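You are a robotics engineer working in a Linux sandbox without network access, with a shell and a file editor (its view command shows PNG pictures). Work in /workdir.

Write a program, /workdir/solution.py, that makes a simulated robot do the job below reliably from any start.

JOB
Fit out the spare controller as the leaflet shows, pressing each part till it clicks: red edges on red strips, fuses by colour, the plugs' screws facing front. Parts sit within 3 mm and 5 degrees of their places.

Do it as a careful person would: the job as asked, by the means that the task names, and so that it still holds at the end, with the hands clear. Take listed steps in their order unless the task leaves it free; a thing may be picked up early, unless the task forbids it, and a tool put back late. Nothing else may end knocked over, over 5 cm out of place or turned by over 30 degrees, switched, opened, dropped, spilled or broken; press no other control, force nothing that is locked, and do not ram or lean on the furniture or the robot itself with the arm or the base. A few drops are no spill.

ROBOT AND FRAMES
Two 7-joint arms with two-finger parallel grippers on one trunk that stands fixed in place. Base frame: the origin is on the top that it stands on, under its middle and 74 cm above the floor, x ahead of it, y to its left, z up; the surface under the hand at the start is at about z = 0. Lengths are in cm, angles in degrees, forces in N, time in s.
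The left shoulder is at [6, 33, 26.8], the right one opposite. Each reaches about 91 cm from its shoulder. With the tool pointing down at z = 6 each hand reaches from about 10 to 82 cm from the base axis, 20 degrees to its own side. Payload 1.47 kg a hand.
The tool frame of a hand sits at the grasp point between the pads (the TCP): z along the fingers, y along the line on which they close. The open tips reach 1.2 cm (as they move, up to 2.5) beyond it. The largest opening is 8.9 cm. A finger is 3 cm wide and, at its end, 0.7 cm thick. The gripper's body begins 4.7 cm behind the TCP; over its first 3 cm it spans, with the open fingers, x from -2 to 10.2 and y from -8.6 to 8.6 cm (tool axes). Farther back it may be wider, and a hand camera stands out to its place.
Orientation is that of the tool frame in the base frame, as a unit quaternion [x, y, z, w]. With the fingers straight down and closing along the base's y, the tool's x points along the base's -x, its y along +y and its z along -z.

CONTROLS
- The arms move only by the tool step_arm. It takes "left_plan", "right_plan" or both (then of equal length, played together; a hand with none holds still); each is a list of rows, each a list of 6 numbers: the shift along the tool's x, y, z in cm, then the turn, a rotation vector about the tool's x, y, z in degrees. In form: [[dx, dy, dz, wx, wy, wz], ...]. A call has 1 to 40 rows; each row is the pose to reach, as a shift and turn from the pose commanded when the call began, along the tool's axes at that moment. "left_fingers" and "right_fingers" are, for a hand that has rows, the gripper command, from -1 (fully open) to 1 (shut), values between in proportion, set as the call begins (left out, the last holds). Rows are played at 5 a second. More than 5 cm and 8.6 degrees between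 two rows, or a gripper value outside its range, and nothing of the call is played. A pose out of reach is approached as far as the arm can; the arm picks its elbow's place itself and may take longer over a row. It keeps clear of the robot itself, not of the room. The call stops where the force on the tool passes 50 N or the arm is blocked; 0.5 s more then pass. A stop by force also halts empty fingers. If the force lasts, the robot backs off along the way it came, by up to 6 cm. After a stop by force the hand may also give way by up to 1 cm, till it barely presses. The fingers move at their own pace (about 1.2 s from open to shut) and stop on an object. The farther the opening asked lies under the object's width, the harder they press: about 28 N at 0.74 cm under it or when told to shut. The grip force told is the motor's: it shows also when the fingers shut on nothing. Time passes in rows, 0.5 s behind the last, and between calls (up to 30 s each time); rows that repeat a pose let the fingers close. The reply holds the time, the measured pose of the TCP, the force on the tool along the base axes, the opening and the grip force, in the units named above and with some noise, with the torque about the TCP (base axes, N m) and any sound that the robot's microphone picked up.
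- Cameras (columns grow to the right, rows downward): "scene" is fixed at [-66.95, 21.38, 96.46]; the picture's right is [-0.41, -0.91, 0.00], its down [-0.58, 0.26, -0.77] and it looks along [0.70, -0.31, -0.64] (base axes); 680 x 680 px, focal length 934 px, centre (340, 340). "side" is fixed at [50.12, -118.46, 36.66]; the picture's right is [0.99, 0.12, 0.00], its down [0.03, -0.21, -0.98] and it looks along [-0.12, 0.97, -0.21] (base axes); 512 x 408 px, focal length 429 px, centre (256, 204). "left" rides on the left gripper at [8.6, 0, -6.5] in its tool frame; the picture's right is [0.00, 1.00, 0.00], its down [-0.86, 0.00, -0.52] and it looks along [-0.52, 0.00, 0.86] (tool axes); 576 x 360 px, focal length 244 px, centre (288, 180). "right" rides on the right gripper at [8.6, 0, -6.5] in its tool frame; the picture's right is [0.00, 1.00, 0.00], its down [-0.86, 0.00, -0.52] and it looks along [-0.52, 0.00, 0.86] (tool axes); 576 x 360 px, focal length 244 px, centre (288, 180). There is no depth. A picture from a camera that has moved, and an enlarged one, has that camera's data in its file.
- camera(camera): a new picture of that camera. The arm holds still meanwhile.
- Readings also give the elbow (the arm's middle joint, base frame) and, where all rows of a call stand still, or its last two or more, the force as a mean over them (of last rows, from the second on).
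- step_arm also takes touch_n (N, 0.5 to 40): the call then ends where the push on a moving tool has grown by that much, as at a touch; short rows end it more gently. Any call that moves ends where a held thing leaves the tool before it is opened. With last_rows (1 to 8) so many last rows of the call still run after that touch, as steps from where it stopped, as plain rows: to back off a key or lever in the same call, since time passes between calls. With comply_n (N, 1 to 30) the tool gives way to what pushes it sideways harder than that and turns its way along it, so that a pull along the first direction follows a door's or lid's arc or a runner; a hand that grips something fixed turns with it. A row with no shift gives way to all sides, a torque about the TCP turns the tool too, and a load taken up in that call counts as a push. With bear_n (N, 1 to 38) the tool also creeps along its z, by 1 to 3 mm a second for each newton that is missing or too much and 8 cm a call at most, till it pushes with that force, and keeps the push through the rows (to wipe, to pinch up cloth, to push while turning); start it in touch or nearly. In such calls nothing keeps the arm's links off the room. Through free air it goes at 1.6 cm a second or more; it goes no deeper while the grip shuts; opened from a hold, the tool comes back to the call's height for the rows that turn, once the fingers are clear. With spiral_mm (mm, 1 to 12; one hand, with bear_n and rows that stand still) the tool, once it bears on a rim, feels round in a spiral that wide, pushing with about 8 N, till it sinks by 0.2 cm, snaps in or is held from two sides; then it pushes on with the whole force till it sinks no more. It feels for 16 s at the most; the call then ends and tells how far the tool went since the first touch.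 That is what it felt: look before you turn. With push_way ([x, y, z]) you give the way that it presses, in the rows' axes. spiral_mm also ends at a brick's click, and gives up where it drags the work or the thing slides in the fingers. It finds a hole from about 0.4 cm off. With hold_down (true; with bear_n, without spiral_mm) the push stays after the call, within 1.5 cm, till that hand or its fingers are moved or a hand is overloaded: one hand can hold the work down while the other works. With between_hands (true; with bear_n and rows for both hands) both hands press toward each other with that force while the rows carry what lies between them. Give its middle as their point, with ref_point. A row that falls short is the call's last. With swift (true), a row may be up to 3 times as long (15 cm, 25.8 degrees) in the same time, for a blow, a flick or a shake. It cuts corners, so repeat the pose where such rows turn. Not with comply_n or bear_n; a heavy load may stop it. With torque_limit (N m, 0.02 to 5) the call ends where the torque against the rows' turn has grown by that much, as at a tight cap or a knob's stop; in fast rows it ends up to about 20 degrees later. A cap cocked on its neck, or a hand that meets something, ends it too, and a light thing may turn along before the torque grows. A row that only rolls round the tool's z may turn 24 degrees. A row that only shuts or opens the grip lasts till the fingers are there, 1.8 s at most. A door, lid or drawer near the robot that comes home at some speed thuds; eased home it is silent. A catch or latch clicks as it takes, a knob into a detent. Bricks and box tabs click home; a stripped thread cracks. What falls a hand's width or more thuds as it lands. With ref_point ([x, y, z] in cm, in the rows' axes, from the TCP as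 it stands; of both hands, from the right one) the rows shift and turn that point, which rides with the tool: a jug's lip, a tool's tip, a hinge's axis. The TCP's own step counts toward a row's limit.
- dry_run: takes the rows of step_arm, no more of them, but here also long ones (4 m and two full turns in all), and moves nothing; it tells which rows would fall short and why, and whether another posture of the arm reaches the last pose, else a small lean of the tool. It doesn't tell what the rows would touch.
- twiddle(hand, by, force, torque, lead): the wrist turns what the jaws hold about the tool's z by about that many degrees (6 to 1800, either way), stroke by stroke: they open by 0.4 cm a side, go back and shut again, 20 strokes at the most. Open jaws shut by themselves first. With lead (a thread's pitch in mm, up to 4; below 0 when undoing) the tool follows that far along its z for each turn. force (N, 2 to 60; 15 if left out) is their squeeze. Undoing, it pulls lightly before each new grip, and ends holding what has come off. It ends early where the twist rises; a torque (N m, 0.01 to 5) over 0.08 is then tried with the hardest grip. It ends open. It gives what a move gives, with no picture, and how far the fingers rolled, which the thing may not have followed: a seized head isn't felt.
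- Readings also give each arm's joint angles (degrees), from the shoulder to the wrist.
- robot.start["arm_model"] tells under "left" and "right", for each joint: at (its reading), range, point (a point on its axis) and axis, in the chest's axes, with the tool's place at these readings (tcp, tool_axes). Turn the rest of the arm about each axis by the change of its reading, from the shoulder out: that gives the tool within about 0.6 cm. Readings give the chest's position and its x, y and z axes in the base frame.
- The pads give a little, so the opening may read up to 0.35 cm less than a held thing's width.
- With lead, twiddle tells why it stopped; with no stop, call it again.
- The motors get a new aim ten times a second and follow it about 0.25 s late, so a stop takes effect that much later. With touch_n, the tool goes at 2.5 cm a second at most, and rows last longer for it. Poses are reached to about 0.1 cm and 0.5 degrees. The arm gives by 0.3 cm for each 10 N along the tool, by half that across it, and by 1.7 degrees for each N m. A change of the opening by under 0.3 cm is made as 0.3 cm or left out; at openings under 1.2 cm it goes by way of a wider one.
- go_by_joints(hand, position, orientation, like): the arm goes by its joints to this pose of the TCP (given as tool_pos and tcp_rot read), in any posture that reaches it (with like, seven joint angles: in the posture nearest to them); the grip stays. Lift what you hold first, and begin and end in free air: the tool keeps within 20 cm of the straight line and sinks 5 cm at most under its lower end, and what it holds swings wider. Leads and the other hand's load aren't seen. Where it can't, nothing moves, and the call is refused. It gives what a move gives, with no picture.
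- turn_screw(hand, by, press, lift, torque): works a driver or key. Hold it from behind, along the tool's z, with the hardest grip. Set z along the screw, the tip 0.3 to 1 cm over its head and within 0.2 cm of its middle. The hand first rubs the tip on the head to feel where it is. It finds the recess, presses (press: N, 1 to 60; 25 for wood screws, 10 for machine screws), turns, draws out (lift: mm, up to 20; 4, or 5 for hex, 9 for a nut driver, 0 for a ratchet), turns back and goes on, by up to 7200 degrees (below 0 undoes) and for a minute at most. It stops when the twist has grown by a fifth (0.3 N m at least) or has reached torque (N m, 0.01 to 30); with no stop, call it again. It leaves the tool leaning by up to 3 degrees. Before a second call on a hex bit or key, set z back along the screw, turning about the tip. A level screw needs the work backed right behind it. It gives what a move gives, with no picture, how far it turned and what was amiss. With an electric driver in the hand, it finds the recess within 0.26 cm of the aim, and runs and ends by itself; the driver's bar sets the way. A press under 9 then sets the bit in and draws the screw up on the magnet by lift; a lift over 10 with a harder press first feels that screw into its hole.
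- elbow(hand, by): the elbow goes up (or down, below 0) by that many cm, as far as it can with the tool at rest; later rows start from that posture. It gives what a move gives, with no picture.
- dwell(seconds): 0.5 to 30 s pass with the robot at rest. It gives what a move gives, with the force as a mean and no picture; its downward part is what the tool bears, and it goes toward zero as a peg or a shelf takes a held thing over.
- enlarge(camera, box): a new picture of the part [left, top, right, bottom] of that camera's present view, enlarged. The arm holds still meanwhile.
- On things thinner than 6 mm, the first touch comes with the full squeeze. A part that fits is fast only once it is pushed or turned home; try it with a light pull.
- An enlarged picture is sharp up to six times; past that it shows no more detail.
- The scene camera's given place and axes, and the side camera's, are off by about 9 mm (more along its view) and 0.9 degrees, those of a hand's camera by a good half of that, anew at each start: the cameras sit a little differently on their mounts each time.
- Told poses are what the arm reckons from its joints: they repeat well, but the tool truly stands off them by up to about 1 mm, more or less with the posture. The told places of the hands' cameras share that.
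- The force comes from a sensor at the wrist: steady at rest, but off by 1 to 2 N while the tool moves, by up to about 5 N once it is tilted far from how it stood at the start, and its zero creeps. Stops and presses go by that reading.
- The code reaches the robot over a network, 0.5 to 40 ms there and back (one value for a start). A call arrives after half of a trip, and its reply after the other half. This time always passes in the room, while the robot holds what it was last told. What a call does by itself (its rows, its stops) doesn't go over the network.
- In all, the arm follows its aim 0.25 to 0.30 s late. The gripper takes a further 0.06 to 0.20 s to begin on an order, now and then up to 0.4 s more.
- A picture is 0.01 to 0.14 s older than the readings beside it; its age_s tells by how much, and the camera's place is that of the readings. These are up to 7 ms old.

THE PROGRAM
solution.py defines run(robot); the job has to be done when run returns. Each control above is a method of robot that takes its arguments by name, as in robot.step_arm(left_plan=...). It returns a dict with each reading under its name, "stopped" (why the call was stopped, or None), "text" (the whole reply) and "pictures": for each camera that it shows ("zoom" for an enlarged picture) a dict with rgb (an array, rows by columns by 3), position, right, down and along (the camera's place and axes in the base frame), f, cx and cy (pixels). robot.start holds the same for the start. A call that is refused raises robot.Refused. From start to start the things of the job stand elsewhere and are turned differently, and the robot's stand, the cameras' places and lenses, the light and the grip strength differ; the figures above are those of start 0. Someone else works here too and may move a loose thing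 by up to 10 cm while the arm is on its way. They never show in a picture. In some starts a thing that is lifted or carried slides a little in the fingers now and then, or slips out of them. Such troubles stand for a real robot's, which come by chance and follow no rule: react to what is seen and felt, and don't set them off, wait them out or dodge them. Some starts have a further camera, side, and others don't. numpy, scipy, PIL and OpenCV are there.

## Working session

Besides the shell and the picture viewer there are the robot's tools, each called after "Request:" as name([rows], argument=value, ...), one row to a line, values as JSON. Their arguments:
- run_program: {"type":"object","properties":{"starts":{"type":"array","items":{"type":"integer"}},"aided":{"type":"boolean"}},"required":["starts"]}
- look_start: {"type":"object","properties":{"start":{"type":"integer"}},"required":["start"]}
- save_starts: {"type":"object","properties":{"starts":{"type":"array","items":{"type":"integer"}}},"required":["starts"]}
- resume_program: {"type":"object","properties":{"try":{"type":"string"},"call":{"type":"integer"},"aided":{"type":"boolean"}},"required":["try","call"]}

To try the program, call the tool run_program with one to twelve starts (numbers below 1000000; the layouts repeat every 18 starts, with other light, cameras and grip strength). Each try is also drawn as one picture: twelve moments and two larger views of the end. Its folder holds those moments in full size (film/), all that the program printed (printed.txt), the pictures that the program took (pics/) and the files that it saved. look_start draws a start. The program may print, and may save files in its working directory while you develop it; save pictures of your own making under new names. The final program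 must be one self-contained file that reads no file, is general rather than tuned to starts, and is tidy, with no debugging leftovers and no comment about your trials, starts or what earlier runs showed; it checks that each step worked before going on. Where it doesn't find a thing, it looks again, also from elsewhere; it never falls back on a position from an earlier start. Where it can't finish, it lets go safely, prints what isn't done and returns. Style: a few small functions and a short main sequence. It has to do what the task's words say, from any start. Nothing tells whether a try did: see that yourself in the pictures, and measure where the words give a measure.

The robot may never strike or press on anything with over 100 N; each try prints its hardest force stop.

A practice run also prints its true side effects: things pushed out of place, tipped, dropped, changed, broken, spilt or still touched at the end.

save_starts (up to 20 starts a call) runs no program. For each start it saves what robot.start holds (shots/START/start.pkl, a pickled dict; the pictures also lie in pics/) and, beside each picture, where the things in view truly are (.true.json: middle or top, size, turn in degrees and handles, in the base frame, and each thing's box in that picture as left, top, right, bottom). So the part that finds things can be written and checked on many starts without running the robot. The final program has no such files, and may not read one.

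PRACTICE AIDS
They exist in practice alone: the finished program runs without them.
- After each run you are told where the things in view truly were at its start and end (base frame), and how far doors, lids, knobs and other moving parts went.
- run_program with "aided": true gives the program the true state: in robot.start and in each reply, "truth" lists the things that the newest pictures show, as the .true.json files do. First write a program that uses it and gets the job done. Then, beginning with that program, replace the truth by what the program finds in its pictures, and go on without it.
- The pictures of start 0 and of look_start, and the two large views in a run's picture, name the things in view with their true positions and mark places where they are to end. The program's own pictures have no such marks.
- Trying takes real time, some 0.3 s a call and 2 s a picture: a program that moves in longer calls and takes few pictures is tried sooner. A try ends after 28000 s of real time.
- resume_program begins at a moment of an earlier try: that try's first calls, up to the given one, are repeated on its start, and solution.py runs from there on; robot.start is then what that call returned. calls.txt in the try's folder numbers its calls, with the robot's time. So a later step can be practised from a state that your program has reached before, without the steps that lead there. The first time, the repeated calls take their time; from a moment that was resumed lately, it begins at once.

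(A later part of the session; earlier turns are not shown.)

```bash
cd /workdir; cat src/a_geometry.py src/b_models.py src/b_parts.py
```

```text
"""Fits out the spare controller: drivers, processor, relay, fuses, plugs, fan bridge and fan.

Everything is modelled as coloured boxes. The hand cameras are calibrated on the controller, and a
part is located by fitting its model to enlarged pictures. A part that lies on its side is passed
from one hand to the other to bring it upright. Lengths are in cm, angles in degrees, and poses are
4 x 4 matrices in the base frame unless their name says otherwise.
"""
import collections
import functools
import itertools

import cv2
import numpy as np
from numpy.linalg import inv, norm
from scipy import ndimage
from scipy.optimize import least_squares
from scipy.spatial.transform import Rotation


class Trouble(Exception):
    """A step could not be planned, or its check failed."""


# ---------------------------------------------------------------- poses and boxes

def shift(x, y, z):
    pose = np.eye(4)
    pose[:3, 3] = x, y, z
    return pose


def twist(six):
    """The pose given by a shift and a rotation vector."""
    pose = shift(*six[:3])
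    pose[:3, :3] = Rotation.from_rotvec(six[3:], degrees=True).as_matrix()
    return pose


def untwist(pose):
    return np.r_[pose[:3, 3], Rotation.from_matrix(pose[:3, :3]).as_rotvec(degrees=True)]


def turn(axis, angle):
    return twist(angle * np.eye(6)[3 + "xyz".index(axis)])


def carry(pose, points):
    return points @ np.swapaxes(pose[..., :3, :3], -1, -2) + (pose[:3, 3] if pose.ndim == 2 else pose[:, None, :3, 3])


def heading(vector):
    return np.degrees(np.arctan2(vector[1], vector[0]))


PALETTE = dict(table=(135, 103, 72), red=(185, 50, 46), blue=(35, 80, 150), tray=(90, 150, 205),
               green=(65, 160, 95), pcb=(35, 90, 55), black=(42, 42, 42), white=(200, 200, 196),
               gold=(170, 135, 60), orange=(215, 115, 45), yellow=(212, 168, 42), metal=(170, 170, 168))
COLOURS = list(PALETTE)


def box(colour, x, y, dx, dy, bottom, top):
    return [(COLOURS.index(colour), x - dx / 2, y - dy / 2, bottom, x + dx / 2, y + dy / 2, top)]


def boxes(colour, xs, ys, dx, dy, bottom, top):
    return [box(colour, x, y, dx, dy, bottom, top)[0] for x in xs for y in ys]


def walls(colour, x, y, outer, inner, bottom, top):
    """Four walls round a rectangular hole."""
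    (ox, oy), (ix, iy) = outer, inner
    return (boxes(colour, x + BOTH * (ox + ix) / 4, [y], (ox - ix) / 2, oy, bottom, top)
            + boxes(colour, [x], y + BOTH * (oy + iy) / 4, ix, (oy - iy) / 2, bottom, top))


def row(count, pitch):
    return (np.arange(count) - (count - 1) / 2) * pitch


BOTH = row(2, 2)


class Model:
    """A rigid thing made of coloured boxes."""

    def __init__(self, pieces):
        pieces = np.array(pieces, float)
        self.colour, self.low, self.high = pieces[:, 0].astype(int), pieces[:, 1:4], pieces[:, 4:]
        self.middle = (self.low.min(0) + self.high.max(0)) / 2
        self.size = self.high.max(0) - self.low.min(0)
        self.corners = np.vstack([list(itertools.product(*zip(low, high))) for low, high in zip(self.low, self.high)])

    def hull(self):
        """One box round it all."""
        return Model([[0, *self.low.min(0), *self.high.max(0)]])

    def body(self):
        """The model without its pins and labels."""
        return Model(np.c_[self.colour, self.low, self.high][(self.high - self.low).min(1) > .1])

    @functools.lru_cache
    def skin(self, spacing):
        """Points on the faces of all boxes."""
        points = []
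        for low, high in zip(self.low, self.high):
            steps = [np.linspace(0, 1, int(np.ceil(length / spacing)) + 1) for length in high - low]
            grid = np.array(list(itertools.product(*steps)))
            points.append(low + grid[((grid == 0) | (grid == 1)).any(1)] * (high - low))
        return np.vstack(points)

    def lying(self, turned):
        """Its pose on the bench when turned in this way, with its middle over the origin."""
        return shift(*-carry(turned, self.middle)[:2], -carry(turned, self.corners)[:, 2].min()) @ turned

    def distance(self, points):
        """How far points lie outside the boxes (negative inside)."""
        best = np.full(points.shape[:-1], np.inf)
        for low, high in zip(self.low, self.high):
            out = np.maximum(low - points, points - high)
            best = np.minimum(best, norm(np.maximum(out, 0), axis=-1) + np.minimum(out.max(-1), 0))
        return best
# ---------------------------------------------------------------- the things of the job
# The controller's frame has x to the right and y to the back, as in the leaflet's view from above.
# A part's frame is turned like the controller's once the part is fitted, with z = 0 at its lowest point.

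PCB_TOP = 1.2
DRIVER_X = row(5, 2.8)
PLUG_X = {3: -5.6, 4: -0.8, 6: 5.0}
FUSE_X = dict(red=4.6, yellow=7.4)


def controller_model():
    z = PCB_TOP
    pieces = box("pcb", 0, 0, 17.3, 12.7, 0, z + .03) + walls("tray", 0, 0, (18, 13.4), (17.3, 12.7), 0, 1.58)
    pieces += boxes("tray", BOTH * 10.1, [0], 2.2, 2.4, 0, .4) + boxes("metal", DRIVER_X, [.8], .45, .45, z, 1.95)
    for colour, side in (("red", -1), ("black", 1)):
        pieces += boxes(colour, DRIVER_X + side * .635, [.8], .377, 2.144, z, 2.05)
        pieces += box(colour, -5.4, -4 + side * 1.27, 3.92, .377, z, 2.05)
        pieces += walls("black", .8 + side * .6, -4, (1.2, 2.1), (.135, 1.045), z, 2.2)
        pieces += walls("tray", side * 8.1, .8, (1.0, 4.19), (.44, 3.635), z, 2.2)
    for poles, x in PLUG_X.items():
        pieces += walls("green", x, 5, (poles * .508 + .19, 1.095), (poles * .508 - .125, .775), z, 2.1)
    for colour, x in FUSE_X.items():
        pieces += walls("black", x, -4, (.745, 2.09), (.14, 1.52), z, 2.09) + box(colour, x, -4, 1.935, 3.23, z, z + .035)
    return Model(pieces)


def driver_model():
    return Model(box("red", -.637, 0, .286, 2.03, .58, 1.0) + box("black", .637, 0, .286, 2.03, .58, .83)
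                 + box("white", .143, 0, 1.274, 2.03, .83, 1.0) + box("blue", 0, 0, .87, 1.3, 1.0, 2.29)
                 + boxes("gold", BOTH * .635, row(8, .254), .07, .07, 0, .58))


def processor_model():
    return Model(box("black", 0, 0, 4.99, 2.85, .84, 1.0) + box("red", 0, -1.27, 3.83, .33, .59, 1.01)
                 + box("black", 0, 1.27, 3.83, .26, .59, .84) + box("metal", .9, 0, 1.8, 1.6, 1.0, 1.3)
                 + box("metal", -2.25, 0, .69, .87, 1.0, 1.27) + boxes("gold", row(15, .254), BOTH * 1.27, .07, .07, 0, .59))


def relay_model():
    return Model(box("orange", 0, 0, 2.27, 1.72, .82, 3.19) + boxes("gold", BOTH * .6, BOTH * .3, .07, .36, 0, .82))


def fuse_model(colour):
    return Model(box(colour, 0, 0, .36, 1.78, .655, 1.71) + box(colour, 0, 0, .5, 1.88, 1.71, 1.885)
                 + boxes("metal", [0], BOTH * .46, .07, .517, 0, .655))


def plug_model(poles):
    length, xs = poles * .508, row(poles, .508)
    return Model(box("green", 0, 0, length - .015, 1.285, .78, 2.06) + box("green", 0, 0, length - .19, .7, 0, .78)
                 + boxes("metal", xs, [-.69], .28, .1, 1.3, 1.58) + boxes("black", xs, [.105], .32, .4, 2.0, 2.063))


def bridge_model():
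    return Model(boxes("white", BOTH * 8.1, [0], .37, 3.52, 0, 3.5) + boxes("white", BOTH * 7.8, [0], 1.02, 4.82, 3.5, 3.8)
                 + boxes("white", [0], BOTH * 1.98, 14.58, .86, 3.5, 3.8) + boxes("white", BOTH * 2.5, [0], 1.26, 3.1, 3.5, 3.8)
                 + walls("white", 0, 0, (4.68, 4.68), (4.08, 4.08), 3.8, 4.3))


def fan_model():
    return Model(box("black", 0, 0, 3.99, 3.99, 0, 1.48) + boxes("white", [0], [0], 1.45, .8, 1.48, 1.49)
                 + boxes("white", [0], [0], .8, 1.45, 1.48, 1.49))


CONTROLLER = controller_model()
LITTER = Model(box("table", 0, 0, 400, 400, -10, 4.4))     # the layer in which loose parts may lie
LEAFLET_HEIGHT, LEAFLET_SLOPE = 27, 1.95


# ---------------------------------------------------------------- the robot's own shape

DOWN = turn("y", 180)
CAMERA = np.array([[0, -.856, -.517, 8.62], [1, 0, 0, 0], [0, -.517, .856, -6.5], [0, 0, 0, 1]])
FULL_OPENING = 8.9
MAST = Model(box("black", 0, 0, 9.8, 6, 0, 9) + box("black", 0, 0, 6, 9.8, 0, 9) + box("black", 0, 0, 8, 8, 0, 9)
             + box("black", -2, 0, 18.5, 5.4, 8.5, 12) + box("black", -2, 0, 6, 4.4, 12, 40) + box("black", -6, 0, 10, 6, 40, 90))
PALM = Model(box("white", 0, 0, 6.4, 9, -8, -4) + box("white", 0, 0, 7.6, 10.4, -18, -8)
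             + box("black", -4.9, 0, 2.6, 3.6, -12.3, -8) + box("black", 8.9, 0, 3.4, 3.2, -10.2, -6.4))


def tip_length(opening):
    """How far the finger tips reach beyond the TCP; the linkage swings them forward as they shut."""
    return np.sqrt(5.5 ** 2 - (opening / 2 - .9) ** 2) - 3


@functools.lru_cache
def finger_model(opening, travel=0):
    """Both fingers; `travel` adds the room that each sweeps as it shuts."""
    half, tip = opening / 2, tip_length(opening)
    return Model(boxes("black", [0], BOTH * (half + .33 - travel / 2), 3.1, .66 + travel, tip - 4, tip)
                 + boxes("black", [0], BOTH * (half + 1), 1.6, .7, tip - 4, tip - .45)
                 + boxes("black", [0], BOTH * (half + 1.4), 3.1, 2.4, tip - 6.5, tip - 4)
                 + boxes("black", [0], BOTH * (half + 3.3), 1.4, 1.6, tip - 9, tip - 4.5))
# ---------------------------------------------------------------- parts and ways to hold them

class Grip:
    """The tool's pose in the part's frame, and the width that the fingers close on."""

    def __init__(self, tool, width, cost):
        self.tool, self.width, self.cost = tool, width, cost


def grip_at(axis, width, tip, lean, flip, cost):
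    """Fingers closing along the part's x or y, their tips at `tip`, leaning away from straight down."""
    tool = shift(*tip) @ turn("z", 90 * (axis == "x")) @ turn("y", lean) @ DOWN @ turn("z", 180 * flip)
    return Grip(tool @ shift(0, 0, -tip_length(width)), width, cost)


def top_grips(*ways):
    """Grips for fitting, from (axis, width, height of the tips), the best first."""
    return [grip_at(axis, width, (0, 0, height), 0, flip, k) for k, (axis, width, height) in enumerate(ways) for flip in (0, 1)]


def low_grips(ceiling, *ways, leans=(90, 105)):
    """Grips from the side or from below that leave the part free above `ceiling`, from (axis, width, reach past the middle)."""
    grips = []
    for (axis, width, reach), flip in itertools.product(ways, (0, 1)):
        grips.append(grip_at(axis, width, (0, 0, ceiling), 180, flip, 1))
        for side, lean in itertools.product(BOTH, leans):
            tip = turn("z", 90 * (axis == "x")) @ shift(-side * reach, 0, ceiling) @ turn("y", side * lean) @ shift(side * 1.55, 0, 0)
            grips.append(grip_at(axis, width, tip[:3, 3], side * lean, flip, (lean - leans[0]) / 10))
    return grips


class Part:
    """A part: its seat on the controller, how deep it goes in, its ways to lie on the bench and to be held."""

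    def __init__(self, name, colour, model, seat, depth, rests, top, low, symmetry=1, pad_x=0, span=0, pushes=(20, 24)):
        self.name, self.colour, self.model, self.depth, self.top, self.low = name, colour, model, depth, top, low
        self.pad = np.array([pad_x, 0, model.high[:, 2].max()])     # where finger tips may press on it ...
        self.span = span            # ... and how far apart
        self.pushes = pushes        # the forces with which it may be pressed while in the fingers
        self.seats = [shift(*seat) @ turn("z", 360 * k / symmetry) for k in range(symmetry)]
        self.rests = [model.lying(turn(axis, angle)) for axis, angle in rests]
        sizes = (model.high - model.low)[model.colour == COLOURS.index(colour)]
        self.area = (sizes * np.roll(sizes, 1, 1)).sum() / 2    # how much of its colour shows, on average
        self.fitted = False
        self.left_at = None         # its pose, if it was left loose in its socket


def part_list():
    """The parts in the leaflet's order."""
    upright, upturned, sides = [("x", 0)], [("x", 180)], [("x", -90), ("x", 90), ("y", -90), ("y", 90)]
    parts = [Part(f"stepper driver {k + 1}", "blue", driver_model(), (x, .8, 1.47), .58,
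                  [("y", -105), ("y", 105), ("x", -106), ("x", 106)] + upright + upturned,
                  top_grips(("y", 1.3, 1.15), ("y", 1.3, 1.5)), low_grips(1.2, ("y", 2.03, .5), ("x", 1.56, .7)))
             for k, x in enumerate(DRIVER_X)]
    parts.append(Part("processor board", "black", processor_model(), (-5.4, -4, 1.46), .59, upright + upturned,
                      top_grips(("x", 5.05, .42)), low_grips(1.1, ("y", 2.85, 0)), pad_x=-.3, pushes=()))
    parts.append(Part("relay", "orange", relay_model(), (.8, -4, 1.38), .82, sides[::2] + upright + upturned,
                      top_grips(("x", 2.27, 1.6), ("x", 2.27, 2.2), ("y", 1.72, 2.2)), low_grips(1.85, ("x", 2.27, .55), ("y", 1.72, .8)),
                      symmetry=2))
    for colour, x in FUSE_X.items():
        fuse = Part(f"{colour} fuse", colour, fuse_model(colour), (x, -4, 1.435), .655, [("y", -87)],
                    top_grips(("y", 1.85, .9), ("y", 1.85, 1.42), ("x", .5, .9)), low_grips(1.2, ("y", 1.8, .2), leans=[87]), symmetry=2)
        fuse.rests.append(shift(0, 0, .5))
        parts.append(fuse)
    for poles, x in PLUG_X.items():
        length = poles * .508
        parts.append(Part(f"{poles}-pole plug", "green", plug_model(poles), (x, 5, 1.32), .78, upright + sides + upturned,
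                          top_grips(("x", length, 1.05), ("x", length, 1.52), ("y", 1.3, 1.05)),
                          low_grips(1.27, ("x", length, .4), ("y", 1.3, length / 2 - .3))))
    by_deck = [grip_at("y", 4.82, (x, 0, 4.1), 180, flip, 1) for x in BOTH * 4.3 for flip in (0, 1)]
    by_deck += [Grip(shift(x, side * .9, 3.65) @ turn("x", side * 90) @ turn("z", flip) @ shift(0, 0, -tip_length(.3)), .3, 1)
                for x in BOTH * 4.8 for side in BOTH for flip in (0, 180)]
    parts.append(Part("fan bridge", "white", bridge_model(), (0, .8, 1.3), .9, upright + upturned + sides[:1],
                      top_grips(("y", 4.82, 3.15)), by_deck, symmetry=2, span=3.7))
    parts.append(Part("fan", "black", fan_model(), (0, .8, 5.1), .5, upright + upturned,
                      top_grips(("x", 3.99, .7), ("y", 3.99, .7)), low_grips(1.2, ("x", 3.99, 0), ("y", 3.99, 0)), symmetry=4))
    return parts
```

```bash
cd /workdir; cat src/c_arm.py src/d_vision.py
```

```text
# ---------------------------------------------------------------- arms

LIFT = 7            # how far above a grip the hand arrives and leaves
# Extra room from obstacles for each of Chain.balls: the elbow may swing by itself, and the shoulder stays where it is.
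BERTH = np.array([-9, -9, 4, 4, -9, 0, 1, 3, 3, 2, 0, 0, 0, 0, 0, 0])


class Chain:
    """Kinematics of one arm, for many postures at once."""

    def __init__(self, model, chest):
        self.at, self.axis = np.array(model["at"]), np.array(model["axis"])
        self.low, self.high = np.array(model["range"]).T
        self.low[1] = -75                   # leaning back further, the arm may change its posture unasked
        self.hand = np.sign(self.axis[0, 2])    # the arms are mirror images
        self.point = np.array(model["point"]) + chest
        self.tool = shift(*np.add(model["tcp"], chest))
        self.tool[:3, :3] = Rotation.from_matrix(np.transpose(model["tool_axes"])).as_matrix()

    def forward(self, postures):
        """The tool poses, and the points and axes of the joints."""
        turns = (np.atleast_2d(postures) - self.at)[:, :, None] * self.axis
        spin = Rotation.from_rotvec(turns.reshape(-1, 3), degrees=True).as_matrix().reshape(-1, 7, 3, 3)
        links = np.tile(np.eye(4), (len(spin), 7, 1, 1))
        links[..., :3, :3], links[..., :3, 3] = spin, self.point - np.einsum("njab,jb->nja", spin, self.point)
        for joint in range(1, 7):
            links[:, joint] = links[:, joint - 1] @ links[:, joint]
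        points, axes = (np.einsum("njab,jb->nja", links[..., :3, :3], v) for v in (self.point, self.axis))
        return links[:, 6] @ self.tool, points + links[..., :3, 3], axes

    def solve(self, goals, postures, relax=1.0, steps=30):
        """Damped least squares; while `relax` acts, the joints drift off their ends and the elbow keeps its swing."""
        q = np.array(postures, float)
        swing = q[:, 2].copy()
        for step in range(steps):
            tool, points, axes = self.forward(q)
            spin = Rotation.from_matrix(goals[..., :3, :3] @ tool[:, :3, :3].transpose(0, 2, 1)).as_rotvec()
            error = np.c_[(goals[..., :3, 3] - tool[:, :3, 3]) / 30, spin][..., None]
            jt = np.concatenate([np.cross(axes, tool[:, None, :3, 3] - points) / 30, axes], 2)
            j = jt.transpose(0, 2, 1)
            pull = .6 * (np.clip(q, self.low + 25, self.high - 25) - q) + np.outer(swing - q[:, 2], np.eye(7)[2]) * .1
            pull = np.radians(pull)[..., None] * relax * (step < steps - 5)
            move = (pull + jt @ np.linalg.solve(j @ jt + 1e-3 * np.eye(6), error - j @ pull))[..., 0]
            q += np.degrees(move) / np.maximum(1, 2 * abs(move).max(1))[:, None]
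            q[:, ::2] = (q[:, ::2] + 180) % 360 - 180 if relax else q[:, ::2]
            q[:, 1::2] = np.clip(q, self.low, self.high)[:, 1::2]
        return q, (norm(error[..., 0], axis=1) < 2e-3) & (self.leeway(q).min(1) > (7 if relax else 2))

    def leeway(self, postures):
        return np.minimum(postures - self.low, self.high - postures)

    def postures(self, goals):
        """Postures that reach the goals, and the number of the goal that each one reaches."""
        shapes = np.array([(0, 0, 0, 110, 0, 80, 0), (0, 0, 0, 110, 75, 50, 0), (-40, -20, 45, 150, 35, 50, 0),
                           (-75, -15, 65, 160, -148, -35, 0), (-75, 15, 80, 155, 148, -30, 0)])
        shapes = np.vstack([shapes, shapes[1:] * [-1, 1, -1, 1, -1, 1, 1]])
        seeds = np.vstack([shapes + self.hand * heading(goal[:3, 3] - self.point[0]) * np.eye(7)[0] for goal in goals])
        index = np.repeat(np.arange(len(goals)), len(shapes))
        rolls = (inv(self.forward(seeds)[0]) @ np.array(goals)[index])[:, :2, :2]
        seeds[:, 6] = self.hand * np.degrees(np.arctan2(rolls[:, 1, 0] - rolls[:, 0, 1], rolls[:, 0, 0] + rolls[:, 1, 1]))
        q, solved = self.solve(np.array(goals)[index], seeds)
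        return q[solved], index[solved]

    def balls(self, postures):
        """Tool poses, and centres and radii of balls that cover the arm from the shoulder to the wrist."""
        tool, p, axes = self.forward(postures)
        spans = [(0, 2, (.2, .45, .7, .9), 7.5), (3, 4, (.15, .3, .45), 7.5), (3, 4, (.6, .8, 1), 6), (4, 6, (.35,), 6)]
        balls = [(p[:, joint] + side * reach * axes[:, joint], radius) for joint, reach, radius in ((1, 5, 7), (3, 7, 7)) for side in BOTH]
        balls += [(p[:, a] + t * (p[:, b] - p[:, a]), radius) for a, b, ts, radius in spans for t in ts]
        balls += [(p[:, 6] - 8 * tool[:, :3, 2], 5.5)]
        return tool, np.stack([centre for centre, _ in balls], 1), np.array([radius for _, radius in balls])


class Arm:
    """One arm with its gripper and camera."""

    def __init__(self, cell, side):
        self.cell, self.side = cell, side
        self.chain = Chain(cell.state["arm_model"][side], cell.state["chest position"])
        self.base = self.chain.point[0] * [1, 1, 0]
        self.target = self.pose     # the pose last commanded, from which rows count
        self.mount = np.eye(4)      # how the camera sits off its told place
        self.balance = None         # gains that take out the camera's colour cast
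        self.part = None            # what the fingers hold ...
        self.held = None            # ... and its pose in the tool frame

    def read(self, name):
        return np.array(self.cell.state[f"{self.side}_{name}"])

    @property
    def other(self):
        return next(arm for arm in self.cell.arms if arm is not self)

    @property
    def joints(self):
        return self.read("joint angles")

    @property
    def opening(self):
        return float(self.read("opening"))

    @property
    def pose(self):
        pose = shift(*self.read("tool_pos"))
        pose[:3, :3] = Rotation.from_quat(self.read("tcp_rot")).as_matrix()
        return pose

    def clearance(self, postures, obstacles, other=None, opening=None, sway=1):
        """For each posture, the least distance to the obstacles, the arms' bases and the other arm (in posture `other`)."""
        tool, centres, radii = self.chain.balls(postures)
        shape = [PALM.skin(4), finger_model(opening or self.opening).skin(3.5)]
        if self.part:
            shape.append(carry(self.held, self.part.model.hull.skin(3)))
        points = np.concatenate([carry(tool, np.vstack(shape)), centres], 1)
        pad = np.r_[np.zeros(points.shape[1] - len(radii)), radii]
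        berth = np.r_[np.zeros(points.shape[1] - len(radii)), radii + BERTH * sway]
        gaps = [model.distance(carry(inv(pose), points)) - berth for model, pose in obstacles]
        for arm in self.cell.arms:
            column = norm(points - np.clip(points, arm.base, arm.chain.point[0]), axis=-1) - 5.3 - pad
            gaps.append(column if arm is not self else np.delete(column, np.s_[-len(radii):-5], 1))
        gaps += [np.delete(norm(points - centres[:, [k]], axis=-1) - 6 - pad, np.s_[-len(radii):-2], 1) for k in (0, 1, 4, 5)]
        if other is not False:
            tool, centres, radii = self.other.chain.balls(self.other.joints if other is None else other)
            gaps += [norm(points - centres[:, [k]], axis=-1) - radius - pad for k, radius in enumerate(radii)]
            gaps += [model.distance(carry(inv(tool), points)) - pad for model in (PALM, finger_model(self.other.opening))]
        return np.min([gap.min(1) for gap in gaps], 0)

    def route(self, goal):
        """Postures to pass on a clear way to the goal posture, or None."""
        start, obstacles = self.joints, self.cell.obstacles()
        ends = self.clearance([start, goal], obstacles) - .3

        def clear(a, b):
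            steps = np.linspace(a, b, int(abs(b - a).max() / 4) + 3)
            margin = np.min([end + abs(steps - q).max(1) / 15 for end, q in zip(ends, (start, goal))], 0)
            return (self.clearance(steps, obstacles) > np.minimum(margin, 2)).all()

        if clear(start, goal):
            return [goal]
        spread = np.random.default_rng(0).normal(size=(240, 7)) * np.linspace(.2, 1.4, 240)[:, None]
        middles = start + np.resize([.5, .2, .8], 240)[:, None] * (goal - start)
        vias = np.clip(middles + spread * [35, 25, 15, 25, 25, 30, 50], self.chain.low + 15, self.chain.high - 15)
        vias = vias[self.clearance(vias, obstacles) > 3]
        firsts, lasts = [], []
        for via in vias[np.argsort(norm(vias - start, axis=1) + norm(vias - goal, axis=1))][:60]:
            there, on = clear(start, via), clear(via, goal)
            if there and on:
                return [via, goal]
            firsts, lasts = firsts + [via] * int(there), lasts + [via] * int(on)
        return next(([a, b, goal] for a in firsts[:6] for b in lasts[:6] if clear(a, b)), None)

    def swing(self, posture):
        """Goes straight to a posture by the joints, in halves where the tool's way bows much. False if it ends elsewhere."""
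        start = self.joints
        tools = self.chain.forward(np.linspace(start, posture, 9))[0]
        if norm((tools - np.linspace(tools[0], tools[-1], 9))[:, :3, 3], axis=1).max() < 6:
            try:
                reply = self.cell.call("go_by_joints", hand=self.side, position=tools[-1, :3, 3].tolist(), like=posture.tolist(),
                                       orientation=Rotation.from_matrix(tools[-1, :3, :3]).as_quat().tolist())
                self.part and dev.P('   CARRY', self.side, tools[0, :3, 3].round(), tools[-1, :3, 3].round(), 'top %.0f' % tools[:, 2, 3].max(), 'now', self.pose[:3, 3].round(), 'dq %.0f' % abs(posture - start).max())  # dev
                self.target = self.pose if reply["stopped"] else tools[-1]
                self.cell.check_hold(reply)
                if reply["stopped"]:
                    raise Trouble(f"the {self.side} arm met something on its way")
                miss, lean = self.joints - posture, np.radians(posture[1])
                miss[[0, 2]] = miss[0] + miss[2] * np.cos(lean), miss[2] * np.sin(lean)     # these joints line up at no lean
                if abs(miss).max() > 25: dev.P('FLIP', self.side, start, posture, self.joints)  # dev
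                return abs(miss).max() < 30
            except self.cell.robot.Refused:
                dev.P('REFUSED', self.side, start, posture)  # dev
                if abs(posture - start).max() < 12:
                    return False
        return self.swing((start + posture) / 2) and self.swing(posture)

    def travel(self, posture):
        """Goes to a posture by a clear way. False if it can't."""
        for _ in range(3):
            vias = self.route(posture)
            if vias is None:
                break
            if all(self.swing(via) for via in vias):
                return True
        return False

    def strain(self, postures):
        """How cramped postures are."""
        ends = np.maximum(0, 25 - self.chain.leeway(postures)).sum(1)
        return (abs(postures[:, 2]) + np.maximum(0, abs(postures[:, 4]) - 90) + ends * 3) / 70

    def options(self, goals, costs=0, margin=1.5, other=None, opening=None):
        """The clear ways to stand at the goals, as (cost, number of the goal, posture), the cheapest first."""
        q, index = self.chain.postures(goals)
        if not len(q):
            return []
        room = self.clearance(q, self.cell.obstacles(), other, opening)
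        cost = self.strain(q) + abs(q - self.joints).max(1) / 150 + np.resize(costs, len(goals))[index] + np.maximum(0, 3 - room) / 4
        cost += self.cell.random.random(len(q)) * self.cell.setbacks
        return [(cost[k], index[k], q[k]) for k in np.argsort(cost) if room[k] > margin]

    def can_advance(self, posture, goal, opening):
        """Whether the tool can go on from a posture to a goal close by. The nearer a joint is to its end, the further the elbow may swing."""
        q, solved = self.chain.solve(goal, [posture], relax=0, steps=8)
        sway = np.interp(self.chain.leeway(np.vstack([posture, q])).min(), (7, 9, 20), (6, 2.5, 1))
        return solved[0] and self.clearance(q, self.cell.tall, False, opening, sway)[0] > (.4 if self.cell.setbacks < 2 else 0)

    def park(self, other=None):
        """Goes high up and near its own base, well clear of the other arm (in posture `other`). False if it can't."""
        now, shapes = self.joints, ((-48, 128, 100), (-42, 100, 120), (-35, 60, 80))
        spots = np.array([(bearing, lean, 0, elbow, 0, wrist, np.clip(now[6], -90, 90))
                          for lean, elbow, wrist in shapes for bearing in (-15, -45, 15, 0, 40, -80, -120)])
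        room, away = self.clearance(spots, self.cell.obstacles(), other), abs(spots - now).max(1)
        cost = np.where(away < 3, -9, np.arange(len(spots)) * .13 + away / 100) + np.maximum(0, 10 - room) / 3
        return any(away[k] < 3 or self.travel(spots[k]) for k in np.argsort(cost + 99 * (room < .8))[:8] if room[k] > .8)

    def go(self, posture):
        """Sends the other arm out of the way and goes to a posture. False if it can't."""
        return (self.other.park(posture) or self.park() and self.other.park(posture)) and self.travel(posture)

    def step(self, rows, **options):
        reply = self.cell.call("step_arm", **{self.side + "_plan": np.array(rows, float).tolist()}, **options)
        goal = self.target @ twist(rows[-1])
        lag = untwist(inv(goal) @ self.pose)
        if "bear_n" in options or norm(lag[:2]) > .25 or norm(lag[3:]) > 1.5:
            self.target = self.pose
        else:
            self.target = goal @ shift(0, 0, lag[2] * bool(reply["stopped"] or abs(lag[2]) > .25))
        self.cell.check_hold(reply)
        return reply

    def move(self, goal, pace=2.5, **options):
        """Moves the tool in a straight line, by `pace` cm a row at the most. False if it doesn't get there."""
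        way = untwist(inv(self.target) @ goal)
        count = int(np.clip(np.ceil(max(norm(way[:3]) / pace, norm(way[3:]) / 7)), 1, 39))
        reply = self.step([way * min(1, (k + 1) / count) for k in range(count + 1)], **options)
        return not reply["stopped"] and norm((goal - self.pose)[:3, 3]) < .3

    def line_up(self, goal):
        """Moves to a pose in free air, and nudges the tool till its sticky joints have it there."""
        self.move(goal)
        for _ in range(4):
            miss = (goal - self.pose)[:3, 3]
            if norm(miss[:2]) > .035:
                self.move(shift(*miss * .8) @ self.target)
        self.target = self.pose

    def fingers(self, opening):
        self.step([[0] * 6], **{self.side + "_fingers": float(np.clip(1 - 2 * opening / FULL_OPENING, -1, 1))})

    def rise(self, height=LIFT):
        self.move(shift(0, 0, height) @ self.target, pace=1.5)

    def enlarged(self, middle, share):
        """An enlarged picture of a share of the view's width; its middle is given in shares of the view, too."""
        frame, half = np.array(self.cell.start["pictures"][self.side]["rgb"].shape[1::-1]), np.clip(share, 1 / 6, 1) / 2
< truncated lines 255-278 >
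...-- fitting models to pictures

def tone(rgb):
    """Brightness and two hues, on a log scale so that shade changes little but the first."""
    r, g, b = np.moveaxis(np.log(np.asarray(rgb, np.float32) + 12), -1, 0)
    return np.stack([(r + g + b) / 6, (r - b) * .7, g - (r + b) / 2], -1)


def colour_table():
    """How unlike (0 to 1) every RGB value is to each colour, allowing for shade and glare."""
    tones = tone(np.stack(np.meshgrid(*[np.arange(2, 256, 4)] * 3, indexing="ij"), -1))
    table = np.ones((len(PALETTE), 64, 64, 64), np.float32)
    for unlike, (name, rgb) in zip(table, PALETTE.items()):
        shades = (.55, .75, 1, 1.25) if name == "white" else (.3, .42, .55, .75, 1, 1.25)
        for shade, glare in itertools.product(shades, (0, 15) if name == "table" else (0, 15, 35, 65, 110)):
            miss = np.square((tones - tone(np.multiply(rgb, shade) + glare)) / np.float32([.2, .22, .17])).sum(-1)
            np.minimum(unlike, miss + glare / 250, out=unlike)
    return table


UNLIKE = colour_table()
LEAST_UNLIKE = UNLIKE.min(0)


class View:
    """A picture from a hand's camera, balanced so that the bench has its usual hue."""

    def __init__(self, picture, arm):
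        self.arm, self.posture, self.other_posture = arm, arm.joints, arm.other.joints
        self.tool = arm.pose  # dev
        self.rgb, self.f = picture["rgb"], picture["f"]
        self.centre = np.array([picture["cx"], picture["cy"]]) - .5
        self.size = np.array(self.rgb.shape[1::-1])
        smooth = cv2.GaussianBlur(self.rgb.astype(np.float32), (0, 0), .7)
        if arm.balance is None:
            bench = (abs(tone(smooth) - tone(PALETTE["table"])) < [.5, .22, .13]).all(-1)
            arm.balance = PALETTE["table"] / np.median(smooth[bench], 0) if bench.any() else np.ones(3)
        self.tone = tone(smooth * arm.balance)
        self.levels = np.minimum(smooth * arm.balance / 4, 63).astype(np.uint8)
        self.told = shift(*picture["position"])
        self.told[:3, :3] = Rotation.from_matrix(np.transpose([picture[k] for k in ("right", "down", "along")])).as_matrix()

    @property
    def pose(self):
        return self.told @ self.arm.mount

    def pixels(self, points):
        """Where points given in the camera's frame show."""
        return points[..., :2] / np.maximum(points[..., 2:], .1) * self.f + self.centre

    def project(self, points):
        return self.pixels(carry(inv(self.pose), np.asarray(points, float)))

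    def rays(self, pixels):
        return np.c_[(pixels - self.centre) / self.f, np.ones(len(pixels))]

    def ground(self, pixels, height=0):
        """The points at a height that pixels show."""
        rays, origin = self.rays(pixels) @ self.pose[:3, :3].T, self.pose[:3, 3]
        return origin + rays * (height - origin[2]) / np.minimum(rays[:, 2:], -.05)

    def unlike(self, colour):
        return UNLIKE[COLOURS.index(colour)][tuple(np.moveaxis(self.levels, -1, 0))]

    def bench(self):
        """Where the bare bench shows."""
        off = self.tone - tone(PALETTE["table"])
        wooden = (off[..., 0] > -.42) & (off[..., 0] < .25) & (off[..., 1] > -.14) & (off[..., 1] < .2) & (abs(off[..., 2]) < .1)
        return ndimage.binary_opening(wooden, np.ones((3, 3)), border_value=1)

    def mask(self, colour):
        """Where a colour shows."""
        mask = self.unlike(colour) < np.minimum(.8, LEAST_UNLIKE[tuple(np.moveaxis(self.levels, -1, 0))] + .08)
        if colour not in ("black", "white"):
            mask &= norm(self.tone[..., 1:], axis=-1) > .55 * norm(tone(PALETTE[colour])[1:])
        return mask & ~self.bench

    def everywhere(self, height):
        """For each pixel, the point at a height that it shows."""
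        return self.ground(np.indices(self.size[::-1])[::-1].reshape(2, -1).T, height).reshape(*self.size[::-1], 3)

    def changes(self, earlier):
        """Where the picture shows a thing that an earlier one from about the same place does not."""
        source = earlier.project(self.everywhere(2)).astype(np.float32)
        before = cv2.remap(earlier.tone, source, None, cv2.INTER_LINEAR, borderMode=cv2.BORDER_REPLICATE)
        offset = cv2.phaseCorrelate(self.tone[..., 1].copy(), before[..., 1].copy(), cv2.createHanningWindow(self.size, cv2.CV_32F))[0]
        before = ndimage.shift(before, (-offset[1], -offset[0], 0), order=1, mode="nearest")
        change = np.maximum(self.tone - cv2.dilate(before, None), cv2.erode(before, None) - self.tone).max(-1)
        changed = ndimage.binary_closing(cv2.blur(change, (3, 3)) > .07, np.ones((3, 3))) & ~self.bench
        return ndimage.binary_opening(changed, np.ones((5, 5)))

    def blank(self, mask):
        """Makes a part of the picture count as bare bench."""
        self.levels[mask] = np.array(PALETTE["table"]) // 4

    def lookup(self, mask, points):
        """What a mask of the picture holds where points show; False for those out of view."""
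        pixels = self.project(points).reshape(len(points), -1, 2).astype(np.float32)
        return cv2.remap(np.uint8(mask), pixels, None, cv2.INTER_NEAREST).reshape(np.shape(points)[:-1]) > 0

    def likeness(self, pixels):
        """For each colour, how much more (up to 1) pixels look like it than like the bench."""
        levels = cv2.remap(self.levels, pixels.astype(np.float32), None, cv2.INTER_NEAREST)
        unlike = UNLIKE[:, levels[..., 0], levels[..., 1], levels[..., 2]]
        return (unlike[0] - unlike) * ((pixels >= 0) & (pixels < self.size - 1)).all(-1)


def cast(scene, rays):
    """Depth, colour and normal of what rays meet in a scene of (model, pose in the camera's frame)."""
    depth, colour, normal = np.full(len(rays), 1e3), np.zeros(len(rays), int), np.zeros((len(rays), 3))
    every = np.arange(len(rays))
    for model, pose in scene:
        origin, slopes = inv(pose)[:3, 3], (1 / (rays @ pose[:3, :3] + 1e-9)).astype(np.float32).T[:, :, None]
        low, high = ((side - origin).astype(np.float32).T[:, None] * slopes for side in (model.low, model.high))
        entries = np.minimum(low, high)
        entry = entries.max(0)
        entry[(entry > np.maximum(low, high).min(0)) | (entry < 0)] = 2e3
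        first = entry.argmin(1)
        hit = entry[every, first] < depth
        depth[hit], colour[hit] = entry[every, first][hit], model.colour[first[hit]]
        normal[hit] = pose[:3, :3].T[entries[:, every, first].argmax(0)[hit]]
    return depth, colour, normal


def hidden(scene, camera, points):
    """The share of the points that a scene of (model, pose) hides from a camera."""
    points = carry(inv(camera), points)
    return (cast([(model, inv(camera) @ pose) for model, pose in scene], points / points[:, 2:])[0] < points[:, 2]).mean()


def shaded(view, colour, normal):
    """The tone expected of faces with these colours and normals."""
    light = np.where(colour > 0, .55 + .45 * abs(normal @ view.told[2, :3]), .8)
    return tone(np.array(list(PALETTE.values()), float)[colour] * light[:, None])


def outline(view, model, pose, others, spacing):
    """Visible points on a model's edges, with their pixels, the edges' normals and the expected contrast."""
    step = spacing * norm(carry(pose, model.middle)) / view.f
    points, axes = [], []
    for low, size in zip(model.low, model.high - model.low):
        for axis, (a, b) in itertools.product(range(3), itertools.product((0, 1), repeat=2)):
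            count = int(size[axis] / step + .6) * (size.min() > .02)      # a label adds colour only
            along = np.outer((np.arange(count) + .5) / max(count, 1), np.eye(3)[axis])
            points.append(low + (np.roll([0, a, b], axis) + along) * size)
            axes += [axis] * count
    points = np.vstack(points)
    seen = carry(pose, points)
    pixels = view.pixels(seen)
    across = (view.pixels(seen + .01 * pose[:3, :3].T[axes]) - pixels)[:, ::-1] * [1, -1]
    inside = (seen[:, 2] > 1) & (pixels > 4).all(1) & (pixels < view.size - 5).all(1)
    points, seen, pixels, across = points[inside], seen[inside], pixels[inside], across[inside]
    across /= norm(across, axis=1)[:, None] + 1e-9
    one, two = (cast([(model, pose), *others], view.rays(pixels + side * .25 * across)) for side in BOTH)
    differ = one[1] != two[1]
    visible = abs(np.minimum(one[0], two[0]) - seen[:, 2]) < .04 + seen[:, 2] / view.f
    visible &= differ | (abs((one[2] * two[2]).sum(1)) < .9)
    contrast = (shaded(view, *two[1:]) - shaded(view, *one[1:])) * differ[:, None]
    return points[visible], pixels[visible], across[visible], contrast[visible]


def snap(view, pixels, across, contrast, radius):
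    """The picture's edges next to the expected ones, and how distinct they are. A wide search looks at coarse edges only."""
    scale = max(1, radius / 6)
    tones = cv2.GaussianBlur(view.tone, (0, 0), .7 * scale) if scale > 1 else view.tone
    steps = np.arange(-radius - scale, radius + 1.1 * scale, scale / 2)
    lines = pixels[:, None] + steps[:, None] * across[:, None]
    profile = sum(cv2.remap(tones, np.float32(lines + side * across[:, None, ::-1] * [1, -1]), None, cv2.INTER_LINEAR,
                            borderMode=cv2.BORDER_REPLICATE) for side in (-1.5, 0, 1.5)) / 3
    slope, steps, strength = profile[:, 2:] - profile[:, :-2], steps[2:-2], norm(contrast, axis=1)[:, None]
    slope = np.where(strength > .15, (slope * contrast[:, None]).sum(2) / (strength + 1e-9), norm(slope, axis=2) * (scale == 1))
    peaks = slope[:, 1:-1] * (slope[:, 1:-1] >= slope[:, 2:]) * (slope[:, 1:-1] > slope[:, :-2])
    best, every = (peaks * np.exp(-(steps / radius) ** 2)).argmax(1), np.arange(len(pixels))
    a, b, c = (slope[every, best + k] for k in range(3))
    offset = steps[best] + scale / 4 * np.clip((a - c) / (a - 2 * b + c - 1e-9), -1, 1)
    return pixels + offset[:, None] * across, np.clip(b / .08 / scale ** .5, 0, 1) * (peaks[every, best] > .015)


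def fit(sights, spread, radii=(12, 6, 3, 3), spacing=7):
    """Finds the values for which models best meet the edges in pictures.

    sights(values) lists (view, model, its pose in the camera's frame, other such models and poses).
    The values are expected near zero, within `spread`. Also returns each sight's share of edges met.
    """
    values, prior = np.zeros(len(spread)), np.diag(1 / np.square(spread))
    for radius in radii:
        edges = []
        for view, model, pose, others in sights(values):
            points, pixels, across, contrast = outline(view, model, pose, others, spacing)
            found, weight = snap(view, pixels, across, contrast, radius) if len(points) else (pixels, np.zeros(0))
            edges.append((points, across, found, weight))

        def misses(at):
            return np.concatenate([((view.pixels(carry(pose, points)) - found) * across).sum(1)
                                   for (view, _, pose, _), (points, across, found, _) in zip(sights(at), edges)])

        miss, weight = misses(values), np.concatenate([edge[3] for edge in edges])
        slopes = np.transpose([(misses(values + 1e-4 * unit) - miss) / 1e-4 for unit in np.eye(len(values))])
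        change = np.zeros(len(values))
        for _ in range(8):
            trust = weight / (1 + ((miss + slopes @ change) / (radius / 4)) ** 2) / (2 * radius)
            change = -np.linalg.solve(slopes.T @ (slopes * trust[:, None]) + prior, slopes.T @ (trust * miss) + prior @ values)
        values = values + change
    met = np.split(weight * (abs(miss + slopes @ change) < 1.3), np.cumsum([len(edge[0]) for edge in edges])[:-1])
    return values, np.array([share.sum() / (len(share) + 5) for share in met])


def lattice(view, model, point, count, fineness):
    """A square of pixels round a point, `fineness` of them across the model, and the area (cm2) of each."""
    step = norm(model.size) / fineness
    offsets = np.stack(np.meshgrid(row(count, 1), row(count, 1)), -1)
    return view.project(point) + offsets * step * view.f / max(carry(inv(view.pose), point)[2], 1), step ** 2


def resemblance(view, model, pose, others=()):
    """The area that has the colours of a model in this pose, less the area that is bare bench; and the whole area."""
    pixels, area = lattice(view, model, carry(pose, model.middle), 72, 64)
    rays, eye = view.rays(pixels.reshape(-1, 2)), inv(view.pose)
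    depth, colour, _ = cast([(model, eye @ pose)], rays)
    shown = depth < cast([(other, eye @ place) for other, place in others], rays)[0]
    return view.likeness(pixels).reshape(len(COLOURS), -1)[colour[shown], shown].sum() * area, shown.sum() * area


def guesses(view, model, rest, spot, count):
    """The likeliest poses of a model that lies near a spot in a given way, turned any way about the vertical."""
    found, eye = [], inv(view.pose)
    middle = carry(shift(*spot[:2], 0) @ rest, model.middle)
    wide, narrow = (lattice(view, model, middle, size, 28)[0] for size in (55, 31))
    windows = np.lib.stride_tricks.sliding_window_view(view.likeness(wide), (25, 25), (1, 2))
    for angle in range(0, 360, 10):
        pose = shift(*spot[:2], 0) @ turn("z", angle) @ rest
        colour = cast([(model, eye @ pose)], view.rays(narrow.reshape(-1, 2)))[1].reshape(31, 31)
        score = windows[(colour[colour > 0], *np.nonzero(colour))].sum(0)
        down, right = np.unravel_index(score.argmax(), score.shape)
        found.append((score.max(), shift(*view.ground(wide[None, down + 15, right + 15], middle[2])[0] - middle) @ pose))
    best = []
    for _, pose in sorted(found, key=lambda guess: -guess[0]):
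        if len(best) < count and all(norm(untwist(inv(pose) @ other)[3:]) > 45 for other in best):
            best.append(pose)
    return best


def settle(views, model, pose, spread, others=(), radii=(14, 7, 3, 3)):
    """Fits a model's pose to pictures, within `spread` along and about the base's axes. Also returns the share of edges met.

    All but the first picture may be a little out of place.
    """
    pivot = shift(*carry(pose, model.middle))

    def moved(values):
        return pivot @ twist(values[:6]) @ inv(pivot) @ pose

    def sights(values):
        eyes = [inv(view.pose) @ shift(*error) for view, error in zip(views, np.r_[0, 0, 0, values[6:]].reshape(-1, 3))]
        return [(view, model, eye @ moved(values), [(other, eye @ place) for other, place in others]) for view, eye in zip(views, eyes)]

    values, shares = fit(sights, np.r_[spread, np.full(3 * len(views) - 3, .08)], radii)
    return moved(values), shares.mean()


def facing(views, model, pose, others):
    """How much better (cm2) the colours of a model agree with pictures as it is than when turned half round."""
    def agreement(view, guess):
        return resemblance(view, model, settle([view], model, guess, [.1, .1, .1, 2, 2, 2], others, (7, 3))[0], others)[0]

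    return sum(agreement(view, pose) - agreement(view, pose @ turn("z", 180)) for view in views)
```

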